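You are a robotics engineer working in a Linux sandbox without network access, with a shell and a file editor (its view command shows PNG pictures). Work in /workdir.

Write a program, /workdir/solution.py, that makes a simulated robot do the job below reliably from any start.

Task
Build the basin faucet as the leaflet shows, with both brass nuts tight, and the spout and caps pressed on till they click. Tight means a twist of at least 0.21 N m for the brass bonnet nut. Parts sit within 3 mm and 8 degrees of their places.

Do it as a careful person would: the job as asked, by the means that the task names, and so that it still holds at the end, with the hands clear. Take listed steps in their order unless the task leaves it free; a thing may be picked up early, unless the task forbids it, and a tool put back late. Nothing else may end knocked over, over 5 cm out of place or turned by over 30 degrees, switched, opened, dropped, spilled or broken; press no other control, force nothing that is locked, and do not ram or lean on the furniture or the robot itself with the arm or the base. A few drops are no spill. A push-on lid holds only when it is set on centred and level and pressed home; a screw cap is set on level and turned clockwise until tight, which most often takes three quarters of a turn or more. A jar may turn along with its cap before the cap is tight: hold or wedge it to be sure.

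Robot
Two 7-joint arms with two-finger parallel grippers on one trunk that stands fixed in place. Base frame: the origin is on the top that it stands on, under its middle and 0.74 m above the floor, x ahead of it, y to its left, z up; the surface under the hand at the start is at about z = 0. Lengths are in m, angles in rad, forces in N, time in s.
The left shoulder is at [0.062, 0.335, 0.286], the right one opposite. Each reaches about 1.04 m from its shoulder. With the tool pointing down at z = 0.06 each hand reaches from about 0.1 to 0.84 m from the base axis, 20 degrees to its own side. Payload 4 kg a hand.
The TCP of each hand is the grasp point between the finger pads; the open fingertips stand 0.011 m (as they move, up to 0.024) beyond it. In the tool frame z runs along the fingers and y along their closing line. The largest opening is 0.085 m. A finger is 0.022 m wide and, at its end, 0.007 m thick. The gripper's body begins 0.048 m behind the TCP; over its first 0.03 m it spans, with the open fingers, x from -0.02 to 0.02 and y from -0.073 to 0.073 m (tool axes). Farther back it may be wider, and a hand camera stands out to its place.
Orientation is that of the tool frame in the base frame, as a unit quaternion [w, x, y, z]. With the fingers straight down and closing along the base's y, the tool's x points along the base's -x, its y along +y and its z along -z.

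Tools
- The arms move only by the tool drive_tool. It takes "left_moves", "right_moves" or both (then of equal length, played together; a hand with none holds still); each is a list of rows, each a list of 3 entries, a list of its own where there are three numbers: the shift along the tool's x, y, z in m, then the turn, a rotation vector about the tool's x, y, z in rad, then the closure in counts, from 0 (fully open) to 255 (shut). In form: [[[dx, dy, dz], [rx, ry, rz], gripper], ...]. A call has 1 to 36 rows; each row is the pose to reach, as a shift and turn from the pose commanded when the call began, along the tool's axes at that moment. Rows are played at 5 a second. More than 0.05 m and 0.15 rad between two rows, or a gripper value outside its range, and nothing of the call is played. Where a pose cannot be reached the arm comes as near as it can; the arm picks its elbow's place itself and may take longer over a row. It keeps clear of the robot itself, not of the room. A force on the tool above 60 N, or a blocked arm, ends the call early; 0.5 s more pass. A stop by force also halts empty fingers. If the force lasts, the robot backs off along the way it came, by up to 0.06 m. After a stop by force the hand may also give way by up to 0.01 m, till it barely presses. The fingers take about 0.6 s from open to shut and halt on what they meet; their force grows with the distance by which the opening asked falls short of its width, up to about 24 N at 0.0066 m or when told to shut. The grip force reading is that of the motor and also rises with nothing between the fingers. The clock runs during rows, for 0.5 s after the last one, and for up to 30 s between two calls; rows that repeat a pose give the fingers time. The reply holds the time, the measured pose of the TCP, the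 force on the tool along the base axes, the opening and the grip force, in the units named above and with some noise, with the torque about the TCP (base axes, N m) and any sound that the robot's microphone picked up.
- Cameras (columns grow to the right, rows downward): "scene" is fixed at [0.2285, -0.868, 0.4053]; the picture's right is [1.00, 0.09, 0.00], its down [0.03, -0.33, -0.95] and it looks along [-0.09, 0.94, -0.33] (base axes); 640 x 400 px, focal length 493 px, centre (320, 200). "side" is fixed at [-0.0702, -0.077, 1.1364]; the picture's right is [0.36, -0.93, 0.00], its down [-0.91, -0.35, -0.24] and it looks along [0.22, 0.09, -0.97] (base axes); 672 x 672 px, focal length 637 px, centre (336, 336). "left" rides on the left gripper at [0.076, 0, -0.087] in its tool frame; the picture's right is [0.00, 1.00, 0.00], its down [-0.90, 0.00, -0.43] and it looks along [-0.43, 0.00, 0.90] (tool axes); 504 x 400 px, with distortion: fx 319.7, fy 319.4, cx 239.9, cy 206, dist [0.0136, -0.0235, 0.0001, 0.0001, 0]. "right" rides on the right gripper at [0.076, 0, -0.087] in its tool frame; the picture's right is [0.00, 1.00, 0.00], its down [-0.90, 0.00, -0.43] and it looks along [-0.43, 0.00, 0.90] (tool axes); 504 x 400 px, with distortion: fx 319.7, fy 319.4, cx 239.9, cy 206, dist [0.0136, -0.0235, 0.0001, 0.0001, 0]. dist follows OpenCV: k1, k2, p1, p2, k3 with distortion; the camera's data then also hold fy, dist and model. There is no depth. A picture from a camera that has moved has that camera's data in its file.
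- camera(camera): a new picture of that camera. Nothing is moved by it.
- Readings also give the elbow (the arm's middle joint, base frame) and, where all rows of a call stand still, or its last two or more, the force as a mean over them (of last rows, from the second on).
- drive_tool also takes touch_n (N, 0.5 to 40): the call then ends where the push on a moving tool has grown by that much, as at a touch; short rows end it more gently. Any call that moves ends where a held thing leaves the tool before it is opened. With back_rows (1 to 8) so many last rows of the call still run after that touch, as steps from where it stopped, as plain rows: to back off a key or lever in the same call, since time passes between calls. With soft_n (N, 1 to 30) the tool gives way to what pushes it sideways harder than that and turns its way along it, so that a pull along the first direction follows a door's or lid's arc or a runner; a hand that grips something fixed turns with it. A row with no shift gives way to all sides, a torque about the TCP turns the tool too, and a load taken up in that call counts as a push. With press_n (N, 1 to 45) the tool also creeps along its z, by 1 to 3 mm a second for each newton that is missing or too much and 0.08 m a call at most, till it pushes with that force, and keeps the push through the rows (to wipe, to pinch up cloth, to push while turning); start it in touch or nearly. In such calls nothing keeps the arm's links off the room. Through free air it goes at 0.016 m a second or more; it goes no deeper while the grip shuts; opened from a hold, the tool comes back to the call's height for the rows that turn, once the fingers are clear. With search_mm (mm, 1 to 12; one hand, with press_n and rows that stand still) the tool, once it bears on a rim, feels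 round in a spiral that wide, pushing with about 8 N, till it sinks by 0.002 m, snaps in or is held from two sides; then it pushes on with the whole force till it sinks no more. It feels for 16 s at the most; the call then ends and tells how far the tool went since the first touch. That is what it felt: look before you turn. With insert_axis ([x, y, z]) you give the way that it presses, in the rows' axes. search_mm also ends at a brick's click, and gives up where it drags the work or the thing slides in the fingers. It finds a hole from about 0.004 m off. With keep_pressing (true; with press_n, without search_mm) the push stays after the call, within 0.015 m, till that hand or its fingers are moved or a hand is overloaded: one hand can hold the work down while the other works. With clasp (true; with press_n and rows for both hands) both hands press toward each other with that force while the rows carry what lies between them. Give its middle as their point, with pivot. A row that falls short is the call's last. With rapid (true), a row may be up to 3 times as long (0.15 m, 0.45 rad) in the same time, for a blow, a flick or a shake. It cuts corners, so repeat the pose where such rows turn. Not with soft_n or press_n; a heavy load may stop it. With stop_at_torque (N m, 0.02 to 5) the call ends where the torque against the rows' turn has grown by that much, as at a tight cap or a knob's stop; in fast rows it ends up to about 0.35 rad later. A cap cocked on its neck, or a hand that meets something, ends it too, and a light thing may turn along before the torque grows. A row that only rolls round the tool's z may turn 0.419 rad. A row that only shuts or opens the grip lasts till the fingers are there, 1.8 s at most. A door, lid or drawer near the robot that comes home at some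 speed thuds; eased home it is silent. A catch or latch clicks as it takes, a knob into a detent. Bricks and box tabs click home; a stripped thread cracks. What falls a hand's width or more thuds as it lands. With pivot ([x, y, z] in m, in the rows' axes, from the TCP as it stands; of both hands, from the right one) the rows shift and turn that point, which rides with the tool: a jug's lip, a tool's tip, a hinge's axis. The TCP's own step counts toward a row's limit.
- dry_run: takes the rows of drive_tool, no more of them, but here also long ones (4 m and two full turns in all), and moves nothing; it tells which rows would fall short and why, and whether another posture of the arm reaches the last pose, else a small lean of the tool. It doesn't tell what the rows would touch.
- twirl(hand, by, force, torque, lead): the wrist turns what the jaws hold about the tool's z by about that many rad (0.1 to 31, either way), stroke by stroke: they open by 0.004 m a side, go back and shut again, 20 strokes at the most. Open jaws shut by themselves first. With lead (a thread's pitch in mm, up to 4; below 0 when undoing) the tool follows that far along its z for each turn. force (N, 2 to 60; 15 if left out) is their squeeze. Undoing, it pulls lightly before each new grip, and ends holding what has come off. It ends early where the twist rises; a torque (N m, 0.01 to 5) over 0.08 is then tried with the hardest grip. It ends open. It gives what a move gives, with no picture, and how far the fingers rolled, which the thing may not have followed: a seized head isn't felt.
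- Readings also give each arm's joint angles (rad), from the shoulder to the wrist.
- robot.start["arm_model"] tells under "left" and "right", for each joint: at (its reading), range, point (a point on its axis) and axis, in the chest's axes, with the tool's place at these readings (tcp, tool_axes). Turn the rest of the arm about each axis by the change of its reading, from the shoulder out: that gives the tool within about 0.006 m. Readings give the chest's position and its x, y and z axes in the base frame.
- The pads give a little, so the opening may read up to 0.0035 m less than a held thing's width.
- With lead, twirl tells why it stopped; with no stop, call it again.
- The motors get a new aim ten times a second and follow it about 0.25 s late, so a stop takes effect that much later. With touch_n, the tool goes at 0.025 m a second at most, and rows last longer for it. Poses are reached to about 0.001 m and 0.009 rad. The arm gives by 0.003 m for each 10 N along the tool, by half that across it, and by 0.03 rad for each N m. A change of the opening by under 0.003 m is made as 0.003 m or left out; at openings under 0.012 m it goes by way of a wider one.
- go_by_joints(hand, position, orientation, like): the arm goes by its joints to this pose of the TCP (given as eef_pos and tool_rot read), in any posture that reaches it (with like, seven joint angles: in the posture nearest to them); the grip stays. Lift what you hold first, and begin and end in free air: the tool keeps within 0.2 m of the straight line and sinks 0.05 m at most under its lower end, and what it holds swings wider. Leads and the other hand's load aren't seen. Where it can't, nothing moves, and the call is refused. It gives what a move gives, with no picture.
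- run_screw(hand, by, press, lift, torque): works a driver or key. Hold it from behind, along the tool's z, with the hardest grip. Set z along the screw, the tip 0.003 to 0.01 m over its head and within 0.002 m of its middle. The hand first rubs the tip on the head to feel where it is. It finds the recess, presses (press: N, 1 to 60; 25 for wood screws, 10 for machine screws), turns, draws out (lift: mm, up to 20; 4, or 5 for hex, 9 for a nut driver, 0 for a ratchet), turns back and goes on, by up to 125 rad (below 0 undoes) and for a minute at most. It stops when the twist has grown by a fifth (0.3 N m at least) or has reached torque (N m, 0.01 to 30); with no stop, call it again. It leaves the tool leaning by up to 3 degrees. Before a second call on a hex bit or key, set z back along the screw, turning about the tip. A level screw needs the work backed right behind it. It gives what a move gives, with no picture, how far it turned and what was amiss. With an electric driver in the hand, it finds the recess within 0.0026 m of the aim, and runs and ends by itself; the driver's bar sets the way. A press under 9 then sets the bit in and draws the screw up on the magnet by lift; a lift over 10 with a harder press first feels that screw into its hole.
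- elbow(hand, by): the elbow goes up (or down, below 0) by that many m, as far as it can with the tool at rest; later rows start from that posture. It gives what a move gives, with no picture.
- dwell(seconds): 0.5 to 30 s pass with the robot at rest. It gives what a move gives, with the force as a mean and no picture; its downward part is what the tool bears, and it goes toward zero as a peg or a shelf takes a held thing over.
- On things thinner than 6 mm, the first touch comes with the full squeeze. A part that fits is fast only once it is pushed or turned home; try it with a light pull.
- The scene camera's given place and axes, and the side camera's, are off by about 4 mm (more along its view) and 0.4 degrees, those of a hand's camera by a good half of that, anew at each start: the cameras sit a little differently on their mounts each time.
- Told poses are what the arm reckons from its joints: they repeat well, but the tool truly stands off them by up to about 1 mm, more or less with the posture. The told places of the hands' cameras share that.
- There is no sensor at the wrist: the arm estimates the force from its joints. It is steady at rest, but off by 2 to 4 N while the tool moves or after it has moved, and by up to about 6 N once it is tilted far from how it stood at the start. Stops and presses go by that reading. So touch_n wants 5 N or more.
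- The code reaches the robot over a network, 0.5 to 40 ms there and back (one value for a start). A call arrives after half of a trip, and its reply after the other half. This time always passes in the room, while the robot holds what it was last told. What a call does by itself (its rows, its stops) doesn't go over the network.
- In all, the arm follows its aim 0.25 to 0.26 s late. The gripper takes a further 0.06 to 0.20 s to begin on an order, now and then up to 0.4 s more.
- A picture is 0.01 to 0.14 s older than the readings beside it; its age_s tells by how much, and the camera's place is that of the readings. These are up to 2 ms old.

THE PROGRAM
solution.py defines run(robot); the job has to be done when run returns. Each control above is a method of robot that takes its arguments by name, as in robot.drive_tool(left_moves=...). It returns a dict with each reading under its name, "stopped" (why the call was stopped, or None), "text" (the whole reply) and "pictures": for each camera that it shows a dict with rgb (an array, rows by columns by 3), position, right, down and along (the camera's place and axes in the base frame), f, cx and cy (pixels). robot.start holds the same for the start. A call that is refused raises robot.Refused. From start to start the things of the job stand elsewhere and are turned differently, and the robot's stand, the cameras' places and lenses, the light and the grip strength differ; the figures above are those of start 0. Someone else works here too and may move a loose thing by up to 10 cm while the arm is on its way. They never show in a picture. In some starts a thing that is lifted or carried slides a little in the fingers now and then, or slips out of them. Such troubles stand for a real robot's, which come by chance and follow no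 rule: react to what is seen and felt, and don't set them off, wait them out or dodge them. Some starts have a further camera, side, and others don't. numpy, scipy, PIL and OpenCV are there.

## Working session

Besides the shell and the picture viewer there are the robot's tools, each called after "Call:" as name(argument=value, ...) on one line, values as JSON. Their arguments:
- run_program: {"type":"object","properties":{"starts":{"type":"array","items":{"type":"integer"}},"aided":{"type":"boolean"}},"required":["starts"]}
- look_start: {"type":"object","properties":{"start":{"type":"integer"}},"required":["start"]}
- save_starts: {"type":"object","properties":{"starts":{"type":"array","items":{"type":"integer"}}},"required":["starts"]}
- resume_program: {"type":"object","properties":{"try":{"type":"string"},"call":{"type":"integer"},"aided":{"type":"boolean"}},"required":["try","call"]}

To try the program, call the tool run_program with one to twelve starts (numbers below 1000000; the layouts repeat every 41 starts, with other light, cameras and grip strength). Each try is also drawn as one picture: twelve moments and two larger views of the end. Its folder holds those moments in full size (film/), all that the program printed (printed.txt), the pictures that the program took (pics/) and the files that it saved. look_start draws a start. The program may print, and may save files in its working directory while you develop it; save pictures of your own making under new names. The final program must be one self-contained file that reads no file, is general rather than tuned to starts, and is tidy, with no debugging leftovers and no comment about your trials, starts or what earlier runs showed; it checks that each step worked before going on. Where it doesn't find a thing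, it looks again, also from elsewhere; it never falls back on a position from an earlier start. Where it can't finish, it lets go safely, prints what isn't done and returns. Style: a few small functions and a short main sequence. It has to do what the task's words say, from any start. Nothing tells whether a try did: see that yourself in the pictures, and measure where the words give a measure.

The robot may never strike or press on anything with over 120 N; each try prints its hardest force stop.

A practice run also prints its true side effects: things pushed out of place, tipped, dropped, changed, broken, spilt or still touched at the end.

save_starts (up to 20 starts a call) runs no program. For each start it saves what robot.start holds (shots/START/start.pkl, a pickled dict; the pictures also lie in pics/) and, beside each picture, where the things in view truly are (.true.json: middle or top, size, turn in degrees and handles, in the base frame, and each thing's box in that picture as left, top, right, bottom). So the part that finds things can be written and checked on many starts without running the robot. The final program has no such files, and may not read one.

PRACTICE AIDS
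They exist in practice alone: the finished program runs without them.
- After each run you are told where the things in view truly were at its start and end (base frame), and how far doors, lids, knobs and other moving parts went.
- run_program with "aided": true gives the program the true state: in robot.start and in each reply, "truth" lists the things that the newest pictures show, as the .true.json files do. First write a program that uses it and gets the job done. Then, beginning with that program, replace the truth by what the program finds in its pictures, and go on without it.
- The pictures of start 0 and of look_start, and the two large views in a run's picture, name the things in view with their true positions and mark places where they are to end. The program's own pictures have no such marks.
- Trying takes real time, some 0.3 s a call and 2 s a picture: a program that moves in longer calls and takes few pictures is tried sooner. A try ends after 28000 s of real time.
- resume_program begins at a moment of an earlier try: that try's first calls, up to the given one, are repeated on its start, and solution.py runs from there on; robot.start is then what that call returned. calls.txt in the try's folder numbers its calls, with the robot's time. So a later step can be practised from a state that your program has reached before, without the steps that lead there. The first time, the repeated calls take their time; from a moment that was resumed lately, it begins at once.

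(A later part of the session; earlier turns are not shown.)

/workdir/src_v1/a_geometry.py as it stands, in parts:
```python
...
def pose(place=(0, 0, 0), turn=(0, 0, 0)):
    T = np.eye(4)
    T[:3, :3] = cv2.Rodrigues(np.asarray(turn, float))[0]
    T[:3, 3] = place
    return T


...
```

Call:
run_program(starts=[100,101,102,103,104,105,106,107,108,109,110,111], aided=true)

```text
start 100: the program ran to its end; ended at 838 s after 449 calls; force stops 0; side effects: none; picture: runs/019_start100/film.png
truly, at the start (base frame, m): rubber seat middle [0.199, 0.339, 0.004], turned 52.0 degrees; red valve cartridge middle [0.36, 0.578, 0.031], turned 71.0 degrees; chrome valve cover middle [0.324, 0.448, 0.021], turned 19.0 degrees; cross handle middle [0.368, -0.318, 0.01], turned -87.0 degrees; rubber seat middle [0.192, 0.184, 0.004], turned 138.0 degrees; blue valve cartridge middle [0.529, 0.501, 0.031], turned -101.0 degrees; chrome valve cover middle [0.269, 0.329, 0.021], turned -112.0 degrees; cross handle middle [0.233, -0.045, 0.01], turned 1.0 degrees; nylon bushing middle [0.138, -0.006, 0.005], turned 66.0 degrees; chrome spout collar middle [0.368, -0.223, 0.007], turned -79.0 degrees; drain lift rod middle [0.438, 0.365, 0.062], turned -95.0 degrees; brass bonnet nut middle [0.303, 0.548, 0.009], turned 20.0 degrees; red index cap middle [0.153, -0.224, 0.007], turned -78.0 degrees; brass bonnet nut middle [0.404, 0.26, 0.009], turned -66.0 degrees; blue index cap middle [0.493, 0.061, 0.007], turned -23.0 degrees; chrome spout middle [0.47, -0.105, 0.013], turned 147.0 degrees
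truly, at the end (base frame, m): rubber seat middle [0.305, 0.24, 0.034], turned 44.0 degrees; red valve cartridge middle [0.305, 0.24, 0.069], turned 89.0 degrees; chrome valve cover middle [0.304, 0.24, 0.051], turned 17.0 degrees; cross handle middle [0.368, -0.318, 0.01], turned -87.0 degrees; rubber seat middle [0.305, 0.079, 0.034], turned 122.0 degrees; blue valve cartridge middle [0.305, 0.079, 0.069], turned 87.0 degrees; chrome valve cover middle [0.305, 0.079, 0.051], turned -126.0 degrees; cross handle middle [0.233, -0.045, 0.01], turned 1.0 degrees; nylon bushing middle [0.306, 0.16, 0.035], turned 19.0 degrees; chrome spout collar middle [0.395, -0.139, 0.007], turned -65.0 degrees; drain lift rod middle [0.438, 0.365, 0.062], turned -95.0 degrees; brass bonnet nut middle [0.305, 0.08, 0.055], turned -150.0 degrees; red index cap middle [0.153, -0.224, 0.007], turned -78.0 degrees; brass bonnet nut middle [0.305, 0.24, 0.055], turned -42.0 degrees; blue index cap middle [0.493, 0.061, 0.007], turned -23.0 degrees; chrome spout middle [0.47, -0.105, 0.013], turned 147.0 degrees
trouble: the collar slipped
"solution.py", line 1300, in run
    bench.survey()
    ~~~~~~~~~~~~^^
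  File "solution.py", line 1355, in g
    try: r = f(*a, **k)
             ~^^^^^^^^^
  File "solution.py", line 1037, in survey
    table = ROOM.places(np.nonzero(cv2.erode(ROOM.share(views, "table", 0), np.ones((15, 15))) > 0.5))
                                   ~~~~~~~~~^^^^^^^^^^^^^^^^^^^^^^^^^^^^^^^^^^^^^^^^^^^^^^^^^^
cv2.error: OpenCV(4.12.0) :-1: error: (-5:Bad argument) in function 'erode'
> Overload resolution failed:
>  - src is not a numpy array, neither a scalar
>  - Expected Ptr<cv::UMat> for argument 'src'

start 101: the program ran to its end; ended at 1123 s after 684 calls; force stops 0; side effects: none; picture: runs/019_start101/film.png
truly, at the start (base frame, m): rubber seat middle [0.216, -0.044, 0.004], turned -134.0 degrees; red valve cartridge middle [0.353, 0.038, 0.031], turned -149.0 degrees; chrome valve cover middle [0.29, 0.118, 0.021], turned -73.0 degrees; cross handle middle [0.277, -0.459, 0.01], turned -87.0 degrees; rubber seat middle [0.414, -0.107, 0.004], turned -35.0 degrees; blue valve cartridge middle [0.11, 0.006, 0.031], turned -156.0 degrees; chrome valve cover middle [0.11, 0.221, 0.021], turned -150.0 degrees; cross handle middle [0.275, -0.654, 0.01], turned 88.0 degrees; nylon bushing middle [0.149, -0.539, 0.005], turned 140.0 degrees; chrome spout collar middle [0.222, -0.384, 0.007], turned -163.0 degrees; drain lift rod middle [0.464, 0.131, 0.062], turned -82.0 degrees; brass bonnet nut middle [0.237, 0.316, 0.009], turned -101.0 degrees; red index cap middle [0.196, -0.277, 0.007], turned -87.0 degrees; brass bonnet nut middle [0.373, 0.19, 0.009], turned 132.0 degrees; blue index cap middle [0.411, -0.195, 0.007], turned -178.0 degrees; chrome spout middle [0.466, -0.445, 0.019], turned -12.0 degrees
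truly, at the end (base frame, m): rubber seat middle [0.305, -0.061, 0.034], turned -135.0 degrees; red valve cartridge middle [0.305, -0.06, 0.069], turned -90.0 degrees; chrome valve cover middle [0.304, -0.22, 0.051], turned -87.0 degrees; cross handle middle [0.277, -0.459, 0.01], turned -87.0 degrees; rubber seat middle [0.305, -0.22, 0.034], turned -43.0 degrees; blue valve cartridge middle [0.305, -0.22, 0.069], turned 89.0 degrees; chrome valve cover middle [0.304, -0.06, 0.051], turned 166.0 degrees; cross handle middle [0.275, -0.654, 0.01], turned 88.0 degrees; nylon bushing middle [0.305, -0.14, 0.035], turned -131.0 degrees; chrome spout collar middle [0.138, -0.436, 0.007], turned -157.0 degrees; drain lift rod middle [0.464, 0.131, 0.062], turned -82.0 degrees; brass bonnet nut middle [0.305, -0.22, 0.055], turned -167.0 degrees; red index cap middle [0.196, -0.277, 0.007], turned -87.0 degrees; brass bonnet nut middle [0.305, -0.06, 0.055], turned 131.0 degrees; blue index cap middle [0.411, -0.195, 0.007], turned -178.0 degrees; chrome spout middle [0.466, -0.445, 0.019], turned -12.0 degrees
trouble: the fingers don't hold the collar
trouble: it found no way there; nothing moved
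trouble: it found no way there; nothing moved
trouble: it found no way there; nothing moved
trouble: it found no way there; nothing moved
not done: collar, spout, handle, handle, red cap, blue cap, rod

start 102: the program ran to its end; ended at 1701 s after 953 calls; force stops 0; side effects: none; picture: runs/019_start102/film.png
truly, at the start (base frame, m): rubber seat middle [0.257, 0.544, 0.004], turned 7.0 degrees; red valve cartridge middle [0.295, 0.459, 0.031], turned -18.0 degrees; chrome valve cover middle [0.166, 0.439, 0.021], turned -179.0 degrees; cross handle middle [0.232, -0.235, 0.01], turned 49.0 degrees; rubber seat middle [0.252, 0.603, 0.004], turned -156.0 degrees; blue valve cartridge middle [0.44, 0.381, 0.031], turned 105.0 degrees; chrome valve cover middle [0.143, 0.624, 0.021], turned -155.0 degrees; cross handle middle [0.538, -0.083, 0.01], turned 106.0 degrees; nylon bushing middle [0.323, -0.008, 0.005], turned -6.0 degrees; chrome spout collar middle [0.383, -0.208, 0.007], turned 112.0 degrees; drain lift rod middle [0.448, 0.54, 0.062], turned -73.0 degrees; brass bonnet nut middle [0.202, 0.323, 0.009], turned -106.0 degrees; red index cap middle [0.375, 0.064, 0.007], turned 4.0 degrees; brass bonnet nut middle [0.456, 0.328, 0.009], turned 151.0 degrees; blue index cap middle [0.541, 0.074, 0.007], turned 64.0 degrees; chrome spout middle [0.166, 0.009, 0.013], turned -135.0 degrees
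truly, at the end (base frame, m): red valve cartridge middle [0.305, 0.34, 0.069], turned -93.0 degrees; chrome valve cover middle [0.305, 0.34, 0.051], turned 136.0 degrees; cross handle middle [0.232, -0.235, 0.01], turned 49.0 degrees; blue valve cartridge middle [0.305, 0.179, 0.069], turned 89.0 degrees; chrome valve cover middle [0.305, 0.179, 0.051], turned 85.0 degrees; cross handle middle [0.484, -0.13, 0.01], turned -93.0 degrees; nylon bushing middle [0.306, 0.26, 0.035], turned -6.0 degrees; chrome spout collar middle [0.306, 0.26, 0.037], turned 141.0 degrees; drain lift rod middle [0.448, 0.54, 0.062], turned -73.0 degrees; brass bonnet nut middle [0.305, 0.34, 0.055], turned -137.0 degrees; red index cap middle [0.375, 0.064, 0.007], turned 4.0 degrees; brass bonnet nut middle [0.305, 0.18, 0.055], turned 117.0 degrees; blue index cap middle [0.541, 0.074, 0.007], turned 64.0 degrees; chrome spout middle [0.651, 0.154, 0.015], turned -87.0 degrees
trouble: it found no way there; nothing moved
trouble: the fingers don't hold the spout
trouble: the fingers don't hold the spout
trouble: the fingers don't hold the spout
trouble: the fingers don't hold the spout
not done: spout, handle, handle, red cap, blue cap, rod

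start 103: the program ran to its end; ended at 828 s after 560 calls; force stops 0; side effects: none; picture: runs/019_start103/film.png
truly, at the start (base frame, m): rubber seat middle [0.312, 0.355, 0.004], turned 100.0 degrees; red valve cartridge middle [0.438, 0.169, 0.031], turned 130.0 degrees; chrome valve cover middle [0.555, 0.494, 0.021], turned 84.0 degrees; cross handle middle [0.539, -0.275, 0.01], turned -8.0 degrees; rubber seat middle [0.167, 0.454, 0.004], turned 161.0 degrees; blue valve cartridge middle [0.476, 0.102, 0.031], turned 119.0 degrees; chrome valve cover middle [0.377, 0.467, 0.021], turned 49.0 degrees; cross handle middle [0.261, -0.338, 0.01], turned -179.0 degrees; nylon bushing middle [0.411, -0.045, 0.005], turned 82.0 degrees; chrome spout collar middle [0.304, -0.43, 0.007], turned 37.0 degrees; drain lift rod middle [0.371, 0.242, 0.062], turned -98.0 degrees; brass bonnet nut middle [0.598, 0.287, 0.009], turned 136.0 degrees; red index cap middle [0.274, -0.127, 0.007], turned 28.0 degrees; brass bonnet nut middle [0.23, 0.352, 0.009], turned 83.0 degrees; blue index cap middle [0.225, -0.111, 0.007], turned 24.0 degrees; chrome spout middle [0.234, -0.45, 0.013], turned -93.0 degrees
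truly, at the end (base frame, m): rubber seat middle [0.307, 0.14, 0.04], turned 64.0 degrees; red valve cartridge middle [0.438, 0.169, 0.031], turned 130.0 degrees; chrome valve cover middle [0.555, 0.494, 0.021], turned 84.0 degrees; cross handle middle [0.539, -0.275, 0.01], turned -8.0 degrees; rubber seat middle [0.171, 0.45, 0.004], turned 162.0 degrees; blue valve cartridge middle [0.476, 0.102, 0.031], turned 119.0 degrees; chrome valve cover middle [0.377, 0.467, 0.021], turned 49.0 degrees; cross handle middle [0.261, -0.338, 0.01], turned -179.0 degrees; nylon bushing middle [0.411, -0.045, 0.005], turned 82.0 degrees; chrome spout collar middle [0.304, -0.43, 0.007], turned 37.0 degrees; drain lift rod middle [0.371, 0.242, 0.062], turned -98.0 degrees; brass bonnet nut middle [0.598, 0.287, 0.009], turned 136.0 degrees; red index cap middle [0.274, -0.127, 0.007], turned 28.0 degrees; brass bonnet nut middle [0.23, 0.352, 0.009], turned 83.0 degrees; blue index cap middle [0.225, -0.111, 0.007], turned 24.0 degrees; chrome spout middle [0.234, -0.45, 0.013], turned -93.0 degrees
trouble: the fingers don't hold the seat
trouble: it found no way there; nothing moved
trouble: the fingers don't hold the seat
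trouble: the fingers don't hold the seat
trouble: the fingers don't hold the seat
trouble: the fingers don't hold the seat
not done: seat, red cartridge, blue cartridge, nut, nut, cover, cover, bushing, collar, spout, handle, handle, red cap, blue cap, rod

start 104: the program ran to its end; ended at 1360 s after 794 calls; force stops 0; side effects: none; picture: runs/019_start104/film.png
truly, at the start (base frame, m): rubber seat middle [0.428, 0.233, 0.004], turned 75.0 degrees; red valve cartridge middle [0.248, 0.535, 0.031], turned -90.0 degrees; chrome valve cover middle [0.308, 0.568, 0.021], turned 37.0 degrees; cross handle middle [0.261, -0.317, 0.01], turned -104.0 degrees; rubber seat middle [0.367, 0.36, 0.004], turned -67.0 degrees; blue valve cartridge middle [0.471, 0.174, 0.031], turned 77.0 degrees; chrome valve cover middle [0.461, 0.307, 0.021], turned -29.0 degrees; cross handle middle [0.33, -0.048, 0.01], turned -81.0 degrees; nylon bushing middle [0.452, 0.095, 0.005], turned 105.0 degrees; chrome spout collar middle [0.193, 0.032, 0.007], turned -50.0 degrees; drain lift rod middle [0.472, 0.435, 0.062], turned -77.0 degrees; brass bonnet nut middle [0.132, 0.184, 0.009], turned -2.0 degrees; red index cap middle [0.578, -0.041, 0.007], turned 146.0 degrees; brass bonnet nut middle [0.258, 0.433, 0.009], turned -139.0 degrees; blue index cap middle [0.316, -0.161, 0.007], turned -117.0 degrees; chrome spout middle [0.184, -0.15, 0.013], turned -46.0 degrees
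truly, at the end (base frame, m): rubber seat middle [0.306, 0.081, 0.034], turned 45.0 degrees; red valve cartridge middle [0.305, 0.24, 0.069], turned -90.0 degrees; chrome valve cover middle [0.305, 0.08, 0.051], turned -104.0 degrees; cross handle middle [0.261, -0.317, 0.01], turned -104.0 degrees; rubber seat middle [0.306, 0.24, 0.034], turned -74.0 degrees; blue valve cartridge middle [0.305, 0.08, 0.069], turned 88.0 degrees; chrome valve cover middle [0.305, 0.24, 0.051], turned -87.0 degrees; cross handle middle [0.33, -0.048, 0.01], turned -81.0 degrees; nylon bushing middle [0.305, 0.161, 0.035], turned 90.0 degrees; chrome spout collar middle [0.305, 0.16, 0.037], turned -50.0 degrees; drain lift rod middle [0.472, 0.435, 0.062], turned -77.0 degrees; brass bonnet nut middle [0.305, 0.08, 0.055], turned 6.0 degrees; red index cap middle [0.578, -0.041, 0.007], turned 146.0 degrees; brass bonnet nut middle [0.305, 0.24, 0.055], turned 160.0 degrees; blue index cap middle [0.316, -0.161, 0.007], turned -117.0 degrees; chrome spout middle [0.254, 0.161, 0.089], turned -91.0 degrees
trouble: the spout slipped
trouble: the spout slipped
trouble: the spout slipped
trouble: the right hand stopped short
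"solution.py", line 1300, in run
    bench.survey()
    ~~~~~~~~~~~~^^
  File "solution.py", line 1355, in g
    try: r = f(*a, **k)
             ~^^^^^^^^^
  File "solution.py", line 1037, in survey
    table = ROOM.places(np.nonzero(cv2.erode(ROOM.share(views, "table", 0), np.ones((15, 15))) > 0.5))
                                   ~~~~~~~~~^^^^^^^^^^^^^^^^^^^^^^^^^^^^^^^^^^^^^^^^^^^^^^^^^^
cv2.error: OpenCV(4.12.0) :-1: error: (-5:Bad argument) in function 'erode'
> Overload resolution failed:
>  - src is not a numpy array, neither a scalar
>  - Expected Ptr<cv::UMat> for argument 'src'

start 105: the program ran to its end; ended at 271 s after 157 calls; force stops 0; side effects: none; picture: runs/019_start105/film.png
truly, at the start (base frame, m): rubber seat middle [0.192, 0.301, 0.004], turned 178.0 degrees; red valve cartridge middle [0.04, 0.212, 0.031], turned 156.0 degrees; chrome valve cover middle [0.434, 0.324, 0.021], turned 106.0 degrees; cross handle middle [0.198, 0.016, 0.01], turned 55.0 degrees; rubber seat middle [0.199, 0.408, 0.004], turned -96.0 degrees; blue valve cartridge middle [0.438, 0.117, 0.031], turned 109.0 degrees; chrome valve cover middle [0.576, 0.32, 0.021], turned -78.0 degrees; cross handle middle [0.272, -0.333, 0.01], turned 74.0 degrees; nylon bushing middle [0.423, -0.161, 0.005], turned -159.0 degrees; chrome spout collar middle [0.505, -0.334, 0.007], turned 39.0 degrees; drain lift rod middle [0.346, 0.225, 0.062], turned -91.0 degrees; brass bonnet nut middle [0.209, 0.106, 0.009], turned -151.0 degrees; red index cap middle [0.323, -0.237, 0.007], turned 172.0 degrees; brass bonnet nut middle [0.119, 0.138, 0.009], turned 176.0 degrees; blue index cap middle [0.348, -0.354, 0.007], turned -168.0 degrees;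 chrome spout middle [0.191, -0.21, 0.013], turned -97.0 degrees
truly, at the end (base frame, m): rubber seat middle [0.306, -0.071, 0.034], turned 136.0 degrees; red valve cartridge middle [0.04, 0.212, 0.031], turned 156.0 degrees; chrome valve cover middle [0.434, 0.324, 0.021], turned 106.0 degrees; cross handle middle [0.198, 0.016, 0.01], turned 55.0 degrees; rubber seat middle [0.304, 0.09, 0.037], turned -103.0 degrees; blue valve cartridge middle [0.438, 0.117, 0.031], turned 109.0 degrees; chrome valve cover middle [0.576, 0.32, 0.021], turned -78.0 degrees; cross handle middle [0.272, -0.333, 0.01], turned 74.0 degrees; nylon bushing middle [0.423, -0.161, 0.005], turned -159.0 degrees; chrome spout collar middle [0.505, -0.334, 0.007], turned 39.0 degrees; drain lift rod middle [0.346, 0.225, 0.062], turned -91.0 degrees; brass bonnet nut middle [0.209, 0.106, 0.009], turned -151.0 degrees; red index cap middle [0.323, -0.237, 0.007], turned 172.0 degrees; brass bonnet nut middle [0.119, 0.138, 0.009], turned 176.0 degrees; blue index cap middle [0.348, -0.354, 0.007], turned -168.0 degrees; chrome spout middle [0.191, -0.21, 0.013], turned -97.0 degrees
trouble: the right hand stopped short
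"solution.py", line 1300, in run
    bench.survey()
    ~~~~~~~~~~~~^^
  File "solution.py", line 1355, in g
    try: r = f(*a, **k)
             ~^^^^^^^^^
  File "solution.py", line 1037, in survey
    table = ROOM.places(np.nonzero(cv2.erode(ROOM.share(views, "table", 0), np.ones((15, 15))) > 0.5))
                                   ~~~~~~~~~^^^^^^^^^^^^^^^^^^^^^^^^^^^^^^^^^^^^^^^^^^^^^^^^^^
cv2.error: OpenCV(4.12.0) :-1: error: (-5:Bad argument) in function 'erode'
> Overload resolution failed:
>  - src is not a numpy array, neither a scalar
>  - Expected Ptr<cv::UMat> for argument 'src'

start 106: the program ran to its end; ended at 311 s after 207 calls; force stops 0; side effects: none; picture: runs/019_start106/film.png
truly, at the start (base frame, m): rubber seat middle [0.423, 0.081, 0.004], turned 100.0 degrees; red valve cartridge middle [0.492, -0.03, 0.031], turned 155.0 degrees; chrome valve cover middle [0.409, 0.208, 0.021], turned 93.0 degrees; cross handle middle [0.216, -0.294, 0.01], turned -71.0 degrees; rubber seat middle [0.166, 0.075, 0.004], turned -66.0 degrees; blue valve cartridge middle [0.359, 0.527, 0.031], turned -172.0 degrees; chrome valve cover middle [0.253, 0.446, 0.021], turned -108.0 degrees; cross handle middle [0.143, -0.163, 0.01], turned -4.0 degrees; nylon bushing middle [0.47, 0.082, 0.005], turned 58.0 degrees; chrome spout collar middle [0.364, -0.375, 0.007], turned -96.0 degrees; drain lift rod middle [0.414, 0.283, 0.062], turned -100.0 degrees; brass bonnet nut middle [0.178, 0.401, 0.009], turned -40.0 degrees; red index cap middle [0.126, -0.085, 0.007], turned 110.0 degrees; brass bonnet nut middle [0.268, 0.272, 0.009], turned 166.0 degrees; blue index cap middle [0.355, -0.297, 0.007], turned 26.0 degrees;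 chrome spout middle [0.499, -0.227, 0.018], turned 38.0 degrees
truly, at the end (base frame, m): rubber seat middle [0.305, 0.139, 0.034], turned 105.0 degrees; red valve cartridge middle [0.298, 0.269, 0.01], turned 1.0 degrees; chrome valve cover middle [0.409, 0.208, 0.021], turned 93.0 degrees; cross handle middle [0.216, -0.294, 0.01], turned -71.0 degrees; rubber seat middle [0.306, -0.019, 0.04], turned -48.0 degrees; blue valve cartridge middle [0.359, 0.527, 0.031], turned -172.0 degrees; chrome valve cover middle [0.253, 0.446, 0.021], turned -108.0 degrees; cross handle middle [0.143, -0.163, 0.01], turned -4.0 degrees; nylon bushing middle [0.47, 0.082, 0.005], turned 58.0 degrees; chrome spout collar middle [0.364, -0.375, 0.007], turned -96.0 degrees; drain lift rod middle [0.414, 0.283, 0.062], turned -100.0 degrees; brass bonnet nut middle [0.178, 0.401, 0.009], turned -40.0 degrees; red index cap middle [0.126, -0.085, 0.007], turned 110.0 degrees; brass bonnet nut middle [0.266, 0.271, 0.009], turned 165.0 degrees; blue index cap middle [0.355, -0.297, 0.007], turned 26.0 degrees; chrome spout middle [0.499, -0.227, 0.018], turned 38.0 degrees
trouble: the right hand stopped short
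"solution.py", line 1300, in run
    bench.survey()
    ~~~~~~~~~~~~^^
  File "solution.py", line 1355, in g
    try: r = f(*a, **k)
             ~^^^^^^^^^
  File "solution.py", line 1037, in survey
    table = ROOM.places(np.nonzero(cv2.erode(ROOM.share(views, "table", 0), np.ones((15, 15))) > 0.5))
                                   ~~~~~~~~~^^^^^^^^^^^^^^^^^^^^^^^^^^^^^^^^^^^^^^^^^^^^^^^^^^
cv2.error: OpenCV(4.12.0) :-1: error: (-5:Bad argument) in function 'erode'
> Overload resolution failed:
>  - src is not a numpy array, neither a scalar
>  - Expected Ptr<cv::UMat> for argument 'src'

start 107: the program ran to its end; ended at 889 s after 507 calls; force stops 0; side effects: none; picture: runs/019_start107/film.png
truly, at the start (base frame, m): rubber seat middle [0.164, 0.068, 0.004], turned 54.0 degrees; red valve cartridge middle [0.204, -0.066, 0.031], turned -115.0 degrees; chrome valve cover middle [0.138, -0.041, 0.021], turned 159.0 degrees; cross handle middle [0.41, -0.576, 0.01], turned 77.0 degrees; rubber seat middle [0.218, 0.087, 0.004], turned 75.0 degrees; blue valve cartridge middle [0.396, 0.1, 0.031], turned -73.0 degrees; chrome valve cover middle [0.425, 0.032, 0.021], turned -56.0 degrees; cross handle middle [0.439, -0.249, 0.01], turned -59.0 degrees; nylon bushing middle [0.281, -0.346, 0.005], turned 113.0 degrees; chrome spout collar middle [0.215, -0.241, 0.007], turned 152.0 degrees; drain lift rod middle [0.284, 0.206, 0.062], turned -108.0 degrees; brass bonnet nut middle [0.457, 0.38, 0.009], turned 169.0 degrees; red index cap middle [0.181, -0.171, 0.007], turned 93.0 degrees; brass bonnet nut middle [0.435, 0.222, 0.009], turned -179.0 degrees; blue index cap middle [0.359, -0.279, 0.007], turned -53.0 degrees;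 chrome spout middle [0.546, -0.407, 0.018], turned 7.0 degrees
truly, at the end (base frame, m): rubber seat middle [0.305, -0.01, 0.034], turned -68.0 degrees; red valve cartridge middle [0.305, -0.01, 0.069], turned -92.0 degrees; chrome valve cover middle [0.304, -0.01, 0.051], turned 143.0 degrees; cross handle middle [0.41, -0.576, 0.01], turned 77.0 degrees; rubber seat middle [0.305, -0.17, 0.034], turned 43.0 degrees; blue valve cartridge middle [0.305, -0.17, 0.069], turned -91.0 degrees; chrome valve cover middle [0.304, -0.17, 0.051], turned -44.0 degrees; cross handle middle [0.439, -0.249, 0.01], turned -59.0 degrees; nylon bushing middle [0.304, -0.09, 0.035], turned 170.0 degrees; chrome spout collar middle [0.304, -0.09, 0.037], turned 168.0 degrees; drain lift rod middle [0.284, 0.206, 0.062], turned -108.0 degrees; red index cap middle [0.181, -0.171, 0.007], turned 93.0 degrees; brass bonnet nut middle [0.305, -0.01, 0.055], turned 101.0 degrees; blue index cap middle [0.359, -0.279, 0.007], turned -53.0 degrees; chrome spout middle [0.254, -0.09, 0.089], turned -90.0 degrees; leaflet middle [0.62, -0.058, 0.133], turned -97.0 degrees
trouble: the left hand stopped short
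"solution.py", line 1300, in run
    bench.survey()
    ~~~~~~~~~~~~^^
  File "solution.py", line 1355, in g
    try: r = f(*a, **k)
             ~^^^^^^^^^
  File "solution.py", line 1037, in survey
    table = ROOM.places(np.nonzero(cv2.erode(ROOM.share(views, "table", 0), np.ones((15, 15))) > 0.5))
                                   ~~~~~~~~~^^^^^^^^^^^^^^^^^^^^^^^^^^^^^^^^^^^^^^^^^^^^^^^^^^
cv2.error: OpenCV(4.12.0) :-1: error: (-5:Bad argument) in function 'erode'
> Overload resolution failed:
>  - src is not a numpy array, neither a scalar
>  - Expected Ptr<cv::UMat> for argument 'src'

start 108: the program ran to its end; ended at 1610 s after 908 calls; force stops 0; side effects: none; picture: runs/019_start108/film.png
truly, at the start (base frame, m): rubber seat middle [0.283, 0.354, 0.004], turned 9.0 degrees; chrome valve cover middle [0.414, 0.244, 0.021], turned -180.0 degrees; cross handle middle [0.422, -0.305, 0.01], turned 177.0 degrees; rubber seat middle [0.345, 0.667, 0.004], turned 40.0 degrees; blue valve cartridge middle [0.444, 0.303, 0.031], turned -85.0 degrees; chrome valve cover middle [0.231, 0.315, 0.021], turned -94.0 degrees; cross handle middle [0.438, 0.068, 0.01], turned 174.0 degrees; nylon bushing middle [0.183, 0.042, 0.005], turned -41.0 degrees; chrome spout collar middle [0.141, -0.185, 0.007], turned 73.0 degrees; drain lift rod middle [0.408, 0.398, 0.062], turned -86.0 degrees; brass bonnet nut middle [0.544, 0.451, 0.009], turned -148.0 degrees; red index cap middle [0.182, 0.13, 0.007], turned 92.0 degrees; brass bonnet nut middle [0.232, 0.215, 0.009], turned 72.0 degrees; blue index cap middle [0.181, -0.014, 0.007], turned 62.0 degrees; chrome spout middle [0.516, -0.207, 0.02], turned -94.0 degrees; spout rest middle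 [0.498, -0.149, 0.036], turned -142.0 degrees
truly, at the end (base frame, m): rubber seat middle [0.304, 0.24, 0.034], turned -16.0 degrees; red valve cartridge middle [0.305, 0.24, 0.069], turned -93.0 degrees; chrome valve cover middle [0.305, 0.081, 0.051], turned 135.0 degrees; cross handle middle [0.422, -0.305, 0.01], turned 177.0 degrees; rubber seat middle [0.304, 0.08, 0.034], turned -55.0 degrees; blue valve cartridge middle [0.305, 0.08, 0.069], turned -91.0 degrees; chrome valve cover middle [0.305, 0.241, 0.051], turned -64.0 degrees; cross handle middle [0.439, 0.101, 0.01], turned 158.0 degrees; nylon bushing middle [0.305, 0.16, 0.035], turned 80.0 degrees; chrome spout collar middle [0.305, 0.161, 0.037], turned 117.0 degrees; drain lift rod middle [0.408, 0.398, 0.062], turned -86.0 degrees; brass bonnet nut middle [0.305, 0.24, 0.055], turned 133.0 degrees; red index cap middle [0.182, 0.13, 0.007], turned 92.0 degrees; brass bonnet nut middle [0.305, 0.08, 0.055], turned 114.0 degrees; blue index cap middle [0.181, -0.014, 0.007], turned 62.0 degrees; chrome spout middle [0.254, 0.158, 0.089], turned -88.0 degrees
trouble: it found no way there; nothing moved
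trouble: it found no way there; nothing moved
trouble: the spout doesn't go on
trouble: the right hand stopped short
"solution.py", line 1300, in run
    bench.survey()
    ~~~~~~~~~~~~^^
  File "solution.py", line 1355, in g
    try: r = f(*a, **k)
             ~^^^^^^^^^
  File "solution.py", line 1037, in survey
    table = ROOM.places(np.nonzero(cv2.erode(ROOM.share(views, "table", 0), np.ones((15, 15))) > 0.5))
                                   ~~~~~~~~~^^^^^^^^^^^^^^^^^^^^^^^^^^^^^^^^^^^^^^^^^^^^^^^^^^
cv2.error: OpenCV(4.12.0) :-1: error: (-5:Bad argument) in function 'erode'
> Overload resolution failed:
>  - src is not a numpy array, neither a scalar
>  - Expected Ptr<cv::UMat> for argument 'src'

start 109: the program ran to its end; ended at 1069 s after 616 calls; force stops 0; side effects: none; picture: runs/019_start109/film.png
truly, at the start (base frame, m): rubber seat middle [0.542, -0.04, 0.004], turned -174.0 degrees; red valve cartridge middle [0.567, 0.143, 0.031], turned 161.0 degrees; chrome valve cover middle [0.648, -0.093, 0.021], turned 70.0 degrees; cross handle middle [0.494, 0.197, 0.01], turned 76.0 degrees; rubber seat middle [0.698, 0.051, 0.004], turned -38.0 degrees; blue valve cartridge middle [0.713, 0.167, 0.031], turned 155.0 degrees; chrome valve cover middle [0.845, 0.209, 0.021], turned -11.0 degrees; cross handle middle [0.159, 0.019, 0.01], turned 52.0 degrees; nylon bushing middle [0.031, 0.12, 0.005], turned 74.0 degrees; chrome spout collar middle [0.487, -0.073, 0.007], turned 175.0 degrees; drain lift rod middle [0.767, -0.117, 0.062], turned -178.0 degrees; brass bonnet nut middle [0.459, 0.125, 0.009], turned 90.0 degrees; red index cap middle [0.399, 0.136, 0.007], turned -112.0 degrees; brass bonnet nut middle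 [0.841, 0.057, 0.009], turned -101.0 degrees; blue index cap middle [0.131, -0.195, 0.007], turned -85.0 degrees; chrome spout middle [0.26, 0.165, 0.013], turned -43.0 degrees
truly, at the end (base frame, m): rubber seat middle [0.59, 0.044, 0.034], turned -131.0 degrees; red valve cartridge middle [0.59, 0.045, 0.069], turned 177.0 degrees; chrome valve cover middle [0.43, 0.045, 0.051], turned 8.0 degrees; cross handle middle [0.494, 0.197, 0.01], turned 76.0 degrees; rubber seat middle [0.43, 0.045, 0.034], turned -50.0 degrees; blue valve cartridge middle [0.43, 0.045, 0.069], turned 179.0 degrees; chrome valve cover middle [0.59, 0.045, 0.051], turned -56.0 degrees; cross handle middle [0.159, 0.019, 0.01], turned 52.0 degrees; nylon bushing middle [0.51, 0.045, 0.035], turned -31.0 degrees; chrome spout collar middle [0.51, 0.045, 0.037], turned -170.0 degrees; drain lift rod middle [0.767, -0.117, 0.062], turned -178.0 degrees; brass bonnet nut middle [0.43, 0.045, 0.055], turned 25.0 degrees; red index cap middle [0.399, 0.136, 0.007], turned -112.0 degrees; brass bonnet nut middle [0.59, 0.045, 0.055], turned -75.0 degrees; blue index cap middle [0.131, -0.195, 0.007], turned -85.0 degrees; chrome spout middle [0.512, 0.096, 0.089], turned 178.0 degrees
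trouble: the fingers don't hold the cover
trouble: the left hand stopped short
"solution.py", line 1300, in run
    bench.survey()
    ~~~~~~~~~~~~^^
  File "solution.py", line 1355, in g
    try: r = f(*a, **k)
             ~^^^^^^^^^
  File "solution.py", line 1037, in survey
    table = ROOM.places(np.nonzero(cv2.erode(ROOM.share(views, "table", 0), np.ones((15, 15))) > 0.5))
                                   ~~~~~~~~~^^^^^^^^^^^^^^^^^^^^^^^^^^^^^^^^^^^^^^^^^^^^^^^^^^
cv2.error: OpenCV(4.12.0) :-1: error: (-5:Bad argument) in function 'erode'
> Overload resolution failed:
>  - src is not a numpy array, neither a scalar
>  - Expected Ptr<cv::UMat> for argument 'src'

start 110: the program ran to its end; ended at 1535 s after 910 calls; force stops 0; side effects: none; picture: runs/019_start110/film.png
truly, at the start (base frame, m): rubber seat middle [0.364, 0.218, 0.004], turned 176.0 degrees; red valve cartridge middle [0.433, -0.102, 0.031], turned 168.0 degrees; chrome valve cover middle [0.152, -0.015, 0.021], turned 88.0 degrees; cross handle middle [0.156, -0.155, 0.01], turned -89.0 degrees; rubber seat middle [0.494, 0.261, 0.004], turned 141.0 degrees; blue valve cartridge middle [0.375, 0.104, 0.031], turned -157.0 degrees; chrome valve cover middle [0.084, 0.091, 0.021], turned -87.0 degrees; cross handle middle [0.32, -0.647, 0.01], turned -40.0 degrees; nylon bushing middle [0.362, -0.416, 0.005], turned -148.0 degrees; chrome spout collar middle [0.41, -0.23, 0.007], turned -36.0 degrees; drain lift rod middle [0.432, 0.13, 0.062], turned -92.0 degrees; brass bonnet nut middle [0.539, 0.17, 0.009], turned 130.0 degrees; red index cap middle [0.297, -0.564, 0.007], turned -113.0 degrees; brass bonnet nut middle [0.434, -0.027, 0.009], turned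 -90.0 degrees; blue index cap middle [0.239, -0.193, 0.007], turned -17.0 degrees; chrome spout middle [0.175, -0.508, 0.013], turned -119.0 degrees
truly, at the end (base frame, m): rubber seat middle [0.305, -0.22, 0.034], turned 132.0 degrees; red valve cartridge middle [0.432, -0.105, 0.031], turned 180.0 degrees; chrome valve cover middle [0.152, -0.015, 0.021], turned 88.0 degrees; cross handle middle [0.156, -0.155, 0.01], turned -89.0 degrees; rubber seat middle [0.305, -0.059, 0.039], turned -161.0 degrees; blue valve cartridge middle [0.375, 0.104, 0.031], turned -157.0 degrees; chrome valve cover middle [0.084, 0.091, 0.021], turned -87.0 degrees; cross handle middle [0.32, -0.647, 0.01], turned -40.0 degrees; nylon bushing middle [0.362, -0.416, 0.005], turned -148.0 degrees; chrome spout collar middle [0.41, -0.23, 0.007], turned -36.0 degrees; drain lift rod middle [0.432, 0.13, 0.062], turned -92.0 degrees; brass bonnet nut middle [0.539, 0.17, 0.009], turned 130.0 degrees; red index cap middle [0.297, -0.564, 0.007], turned -113.0 degrees; brass bonnet nut middle [0.434, -0.027, 0.009], turned -90.0 degrees; blue index cap middle [0.239, -0.193, 0.007], turned -17.0 degrees; chrome spout middle [0.175, -0.508, 0.013], turned -119.0 degrees
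trouble: the seat can't be reached
trouble: the seat can't be reached
trouble: the red cartridge is no longer where it was
trouble: the red cartridge doesn't go on
trouble: the red cartridge doesn't go on
trouble: the red cartridge doesn't go on
trouble: the red cartridge doesn't go on
not done: red cartridge, blue cartridge, nut, nut, cover, cover, bushing, collar, spout, handle, handle, red cap, blue cap, rod

start 111: the program ran to its end; ended at 1294 s after 755 calls; force stops 0; side effects: none; picture: runs/019_start111/film.png
truly, at the start (base frame, m): rubber seat middle [0.377, 0.033, 0.004], turned 152.0 degrees; red valve cartridge middle [0.087, 0.164, 0.031], turned -47.0 degrees; chrome valve cover middle [0.152, 0.345, 0.021], turned 134.0 degrees; cross handle middle [0.073, -0.145, 0.01], turned -151.0 degrees; rubber seat middle [0.361, 0.084, 0.004], turned -7.0 degrees; blue valve cartridge middle [0.066, 0.093, 0.031], turned -162.0 degrees; chrome valve cover middle [0.44, 0.258, 0.021], turned -141.0 degrees; cross handle middle [0.09, -0.455, 0.01], turned 10.0 degrees; nylon bushing middle [0.32, -0.12, 0.005], turned 81.0 degrees; chrome spout collar middle [0.031, -0.241, 0.007], turned -72.0 degrees; drain lift rod middle [0.319, 0.162, 0.062], turned -90.0 degrees; brass bonnet nut middle [0.098, -0.045, 0.009], turned -19.0 degrees; red index cap middle [0.21, -0.432, 0.007], turned 172.0 degrees; brass bonnet nut middle [0.224, 0.311, 0.009], turned -101.0 degrees; blue index cap middle [0.122, -0.545, 0.007], turned 97.0 degrees; chrome spout middle [0.279, -0.323, 0.013], turned 47.0 degrees
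truly, at the end (base frame, m): rubber seat middle [0.205, -0.17, 0.034], turned 106.0 degrees; red valve cartridge middle [0.205, -0.01, 0.069], turned -89.0 degrees; chrome valve cover middle [0.205, -0.17, 0.051], turned -135.0 degrees; cross handle middle [0.073, -0.145, 0.01], turned -151.0 degrees; rubber seat middle [0.206, -0.01, 0.034], turned -32.0 degrees; blue valve cartridge middle [0.205, -0.17, 0.069], turned -91.0 degrees; chrome valve cover middle [0.206, -0.01, 0.051], turned 173.0 degrees; cross handle middle [0.09, -0.455, 0.01], turned 10.0 degrees; nylon bushing middle [0.205, -0.09, 0.035], turned 110.0 degrees; chrome spout collar middle [0.082, -0.256, 0.007], turned 107.0 degrees; drain lift rod middle [0.319, 0.162, 0.062], turned -90.0 degrees; brass bonnet nut middle [0.205, -0.17, 0.055], turned -53.0 degrees; red index cap middle [0.21, -0.432, 0.007], turned 172.0 degrees; brass bonnet nut middle [0.205, -0.01, 0.055], turned -147.0 degrees; blue index cap middle [0.122, -0.545, 0.007], turned 97.0 degrees; chrome spout middle [0.279, -0.323, 0.013], turned 47.0 degrees
trouble: the collar slipped
trouble: the left arm has no free way
trouble: the left arm has no free way
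trouble: the collar can't be reached
trouble: the collar can't be reached
not done: collar, spout, handle, handle, red cap, blue cap, rod
```

```bash
cd /workdir && cat > tools/tr.sh <<'E'
#!/bin/bash
# tr.sh RUN START [before] [after] [nth]: log around nth trouble
f=runs/$1_start$2/log.txt; n=$(grep -n "TROUBLE in fit\|REFUSED" $f | sed -n "${5:-1}p" | cut -d: -f1)
echo "--- $f"; sed -n "$((n-${3:-12})),$((n+${4:-2}))p" $f | sed 's/; the commanded pose.*//; s/  */ /g; s/\[ /[/g' | cut -c1-190
E
chmod +x tools/tr.sh; for s in 105 106 107 109; do tools/tr.sh 019 $s 9 5 $([ $s = 109 ] && echo 2 || echo 1); done
```

```text
--- runs/019_start105/log.txt
 151 260.0 . drive r 4 [0. 0. -30.] -> [304.8 -70.1 111.4] F [0.3 -0.3 -2.3] o 29.6 
 152 261.1 . drive r 3 [-0. 0. -60.] -> [303.5 -70.8 172.1] F [0.3 0.2 -1.6] o 29.6 
 154 262.1 check= v35 true-est [1.3 -0.8 0. ] yaw 136.0/-30 tilt 0/0 cpu 0.1
 154 262.1 fit =========== 2 red cartridge (0, -80)
 154 262.1 take 
 154 262.1 choose_way= right slant 8 goal [304.7 89.9 38.1] cpu 0.1
 155 267.7 . go_by r -> [54.2 208.3 330.6] F [2.9 -0.7 0.9] o 29.6 miss 0.5 dq 0.01
 156 268.8 . drive r 6 [-25.1 0. 178.2] -> [54.1 208.6 267. ] F [0.2 1.6 2.4] o 29.6 
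 156 268.8 TROUBLE in take the right hand stopped short
 156 268.8 TROUBLE in fit the right hand stopped short
 156 268.8 free_hands 
 156 268.8 survey 
 157 270.5 . drive r 6 [20.9 0. -148.5] -> [54.7 208.2 417.4] F [0.5 0.7 -2.7] o 29.6 
 157 270.5 Traceback (most recent call last):
 File "solution.py", line 1395, in run
--- runs/019_start106/log.txt
 195 282.1 . drive r 1 [-0.1 -0. 0. ] -> [306.2 141.4 120.5] F [-0.8 -0.6 -1.1] o 8.1 
 196 284.2 . drive r 7 [0.2 0.2 21. ] {'touch_n': 6} -> [305.6 140.9 102.8] F [-0.6 -0.8 2.2] o 8.1 STOP: stopped in row 7 (right hand): the force on the tool changed by as much as was asked
 197 301.3 . drive r 1 [-0. 0. 0.] {'search_mm': 3, 'press_n': 9} -> [304.5 140.6 101.4] F [2.2 0.2 7.1] o 8.1 
 198 302.0 . drive r 1 [0. 0. 2.1] {'touch_n': 6} -> [304.4 140.7 101.4] F [2.9 -1. 10.7] o 8.1 
 199 303.7 . drive r 6 [-0.2 -0.1 -27.3] -> [302.4 139.3 120.9] F [0.6 -1. -1.4] o 8.1 
 199 303.7 line_up 
 200 304.8 . drive r 2 [-0.2 -0.1 -30. ] -> [302.9 139.2 151.3] F [0.6 -0.2 -1.3] o 8.1 
 200 304.8 TROUBLE in line_up the right hand stopped short
 200 304.8 TROUBLE in set_on the right hand stopped short
 200 304.8 TROUBLE in fit the right hand stopped short
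 200 304.8 free_hands 
 200 304.8 put_away 
 201 305.5 . drive r 1 [0. 0. 0.] -> [302.3 139.6 150.7] F [0.3 -0.3 -1.5] o 8.1 
 203 306.5 feel_load= v46 [-1.5 0.1 59.9] [1.8 -0.4] true-est [-0.3 0.1 0.8] yaw -179.0/1 tilt 1/3 cpu 0.2
 203 306.5 set_down 
--- runs/019_start107/log.txt
 502 885.3 . drive l 1 [0. -0. 0.] -> [302.9 -90.3 122.6] F [0.3 0.4 -0.8] o 41.2 
 503 886.2 . drive l 2 [0. -0. 0.] -> [302.8 -90.4 122.6] F [0.3 0.3 -0.9] o 41.2 
 504 887.4 . drive l 3 [0. 0. -30.] -> [301.6 -90.3 141.3] F [0.4 0.6 -0.3] o 41.2 
 505 888.4 . drive l 2 [0. 0. -60.] -> [298.7 -91.5 201.8] F [-0.1 0.7 -0.4] o 41.2 
 507 889.4 check= v108 true-est [-1.1 0.6 3.3] yaw -90.0/180 tilt 0/0 cpu 0.1
 507 889.4 fit =========== 11 handle (0, -80)
 507 889.4 take 
 507 889.4 choose_way= right slant 0 goal [304.2 -10.7 71.7] cpu 0.1
 507 889.4 TROUBLE in take the left hand stopped short
 507 889.4 TROUBLE in fit the left hand stopped short
 507 889.4 free_hands 
 507 889.4 survey 
 507 889.4 Traceback (most recent call last):
 File "solution.py", line 1395, in run
 try: _run(_Robot(robot))
--- runs/019_start109/log.txt
 611 1064.4 . drive l 1 [-0. 0. 0.] -> [510.9 45.4 121.6] F [-0.2 1.1 1.8] o 42.5 
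 612 1065.3 . drive l 2 [-0. 0. 0.] -> [510.9 45.4 121.6] F [-0.2 1.1 1.8] o 42.5 
 613 1066.7 . drive l 4 [-0. 0. -30.] -> [510.1 47.5 140.9] F [0.2 0. 0.3] o 42.5 
 614 1067.6 . drive l 2 [-0. 0. -60.] -> [510. 50. 201.8] F [0.8 0. -0.1] o 42.5 
 616 1068.7 check= v130 true-est [1.1 1.9 2.9] yaw 178.0/90 tilt 0/0 cpu 0.1
 616 1068.7 fit =========== 11 handle (0, -80)
 616 1068.7 take 
 616 1068.7 choose_way= left slant 24 goal [320. -20. -0.] THEN left slant 0 goal [590.9 45.1 72. ] cpu 0.3
 616 1068.7 TROUBLE in take the left hand stopped short
 616 1068.7 TROUBLE in fit the left hand stopped short
 616 1068.7 free_hands 
 616 1068.7 survey 
 616 1068.7 Traceback (most recent call last):
 File "solution.py", line 1395, in run
 try: _run(_Robot(robot))
```

```bash
cd /workdir && sed -n '156,157p' runs/019_start105/calls.txt | cut -c1-300; for s in 101 102 103 108; do grep -B3 -A1 REFUSED runs/019_start$s/log.txt | sed 's/; the commanded pose.*//; s/  */ /g; s/\[ /[/g' | cut -c1-170 | head -12; echo; done; tools/tr.sh 019 100 8 6; tools/tr.sh 019 111 6 6; tools/tr.sh 019 101 8 3
```

```text
156 268.8 s drive_tool
157 270.5 s drive_tool
 499 862.8 take 
 499 862.8 choose_way= left slant 16 goal [304.3 -140.5 30. ] cpu 0.2
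 500 877.5 . go_by r -> [497.4 -263.1 924.1] F [0.3 2.2 0. ] o 19.5 miss 0.5 dq 0.02
 501 877.5 REFUSED go_by_joints it found no way there; nothing moved
 500 877.5 free_hands 
--
 559 945.8 take 
 559 945.8 choose_way= left slant 16 goal [304.3 -140.5 30. ] cpu 0.2
 560 961.3 . go_by r -> [498.4 -262.7 924.3] F [-0.5 2.1 -1.3] o 19.5 miss 1.1 dq 0.07
 561 961.3 REFUSED go_by_joints it found no way there; nothing moved
 560 961.3 free_hands 
--

 498 931.9 . go_by l -> [497.7 263. 924. ] F [2.8 0.6 -1. ] o 41.2 miss 0.6 dq 0.06
 498 931.9 set_on 
 498 931.9 line_up 
 499 931.9 REFUSED go_by_joints it found no way there; nothing moved
 498 931.9 free_hands 
--
 499 932.7 . drive r 1 [0. 0. -0.] -> [438. -52.7 299.5] F [1.4 0.8 -0.2] o 29.9 
 501 933.7 feel_load= v104 [-0.7 0.1 76.9] [-1.1 0.6] true-est [0.4 -3.1 2.9] yaw 110.0/-0 tilt 50/48 cpu 0.1
 501 933.7 set_down 
 502 933.7 REFUSED go_by_joints it found no way there; nothing moved
 501 933.7 let_go 

 229 358.9 feel_load= v52 [2.6 0. 31.2] [-15.5 0.4] true-est [-1.4 0.3 0. ] yaw 162.0/1 tilt 0/0 cpu 0.1
 230 360.5 . drive l 5 [-11. 0. -38.5] -> [173.3 457.5 71.3] F [1. -0.9 -2.8] o 17.1 
 230 360.5 set_down 
 231 360.5 REFUSED go_by_joints it found no way there; nothing moved
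 230 360.5 free_hands 

 173 290.5 . drive l 5 [-16.3 0. -36.5] -> [119.7 454.9 102.9] F [1.9 1.9 -2.8] o 8.0 
 173 290.5 set_down 
 174 291.7 . drive l 3 [-24.4 -0. -54.8] -> [119.5 454.5 162.8] F [3.5 2. -2.2] o 8.0 
 175 291.7 REFUSED go_by_joints it found no way there; nothing moved
 174 291.7 free_hands 
--
 258 407.4 . drive l 4 [-16.3 0. -36.5] -> [121. 454.7 102.7] F [1.8 2. -2.3] o 8.0 
 258 407.4 set_down 
 259 408.4 . drive l 2 [-24.4 0. -54.8] -> [121. 454.4 163.5] F [1.7 -0.3 -2.5] o 8.0 
 260 408.4 REFUSED go_by_joints it found no way there; nothing moved
 259 408.4 free_hands 

--- runs/019_start100/log.txt
 438 826.5 . drive r 2 [0. 0. 0.] -> [366.7 -224.3 25. ] F [-0.1 0.1 1.6] o 43.6 
 440 827.5 feel_load= v94 [0.4 -0.1 25.3] [-0.6 -0. ] true-est [0.9 1.3 0.3] yaw -80.0/1 tilt 0/0 cpu 0.1
 441 829.0 . drive r 4 [0. 0. -40.] -> [366.8 -224.1 65. ] F [-0.1 0. -0.3] o 43.6 
 441 829.0 set_on 
 441 829.0 line_up 
 442 830.7 . go_by r -> [398.4 -105. 81.1] F [0.7 -0.6 -0.1] o 0.0 miss 285.5 dq 0.58 STOP: stopped (right hand): the held thing left the tool
 442 830.7 TROUBLE in line_up the collar slipped
 442 830.7 TROUBLE in set_on the collar slipped
 442 830.7 TROUBLE in fit the collar slipped
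 442 830.7 free_hands 
 442 830.7 put_away 
 443 832.2 . drive r 5 [-0. 0. -22.2] -> [398.3 -108. 102.7] F [0.5 1.2 0.5] o 0.0 
 445 833.3 TROUBLE in feel_load the fingers don't hold the collar
 445 833.3 TROUBLE in put_away the fingers don't hold the collar
 445 833.3 let_go 
--- runs/019_start111/log.txt
 461 857.0 . drive l 2 [0. 0. 0.] -> [39.3 -233.7 27.2] F [-0.5 -0.4 1.2] o 43.1 
 463 858.0 feel_load= v96 [-10.2 0.3 28.5] [37.6 0.7] true-est [0. 1. 0.4] yaw -71.0/-1 tilt 0/1 cpu 0.1
 464 859.8 . drive l 5 [25.7 0. -30.6] -> [39.5 -233.7 66.9] F [-1. 0. -3.] o 42.3 
 464 859.8 set_down 
 465 861.1 . drive l 9 [154.3 0. -183.9] -> [38.8 -233.8 119.7] F [-0.8 0.4 -0.6] o 0.0 STOP: stopped in row 3 (left hand): the held thing left the tool
 465 861.1 TROUBLE in set_down the collar slipped
 465 861.1 TROUBLE in fit the collar slipped
 465 861.1 free_hands 
 465 861.1 put_away 
 466 861.8 . drive l 1 [0. 0. 0.] -> [38.9 -234.1 119.8] F [-1. 0.3 -0.3] o 0.0 
 468 862.8 TROUBLE in feel_load the fingers don't hold the collar
 468 862.8 TROUBLE in put_away the fingers don't hold the collar
 468 862.8 let_go 
--- runs/019_start101/log.txt
 430 786.1 grasp 
 431 787.2 . drive l 2 [-0.4 0.4 54.9] -> [218.3 -377.7 62. ] F [-0.5 2.2 0.9] o 58.0 
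 432 789.3 . drive l 8 [0. 0. 35.] {'touch_n': 8} -> [219.4 -381.2 26.2] F [0.1 2.5 0.8] o 58.0 
 433 790.4 . drive l 1 [0. 0. 0.] -> [219.5 -381.2 26.3] F [-0.1 2.8 0.5] o 0.0 
 434 791.3 . drive l 2 [0. 0. 0.] -> [219.5 -381.2 26.3] F [0. 2.8 0.6] o 0.0 
 436 792.3 TROUBLE in feel_load the fingers don't hold the collar
 436 792.3 TROUBLE in grasp the fingers don't hold the collar
 436 792.3 TROUBLE in take the fingers don't hold the collar
 436 792.3 TROUBLE in fit the fingers don't hold the collar
 436 792.3 free_hands 
 436 792.3 let_go 
 437 793.5 . drive l 1 [0. 0. 0.] -> [219.5 -381.2 26.2] F [-0.1 2.8 0.5] o 12.0 
```

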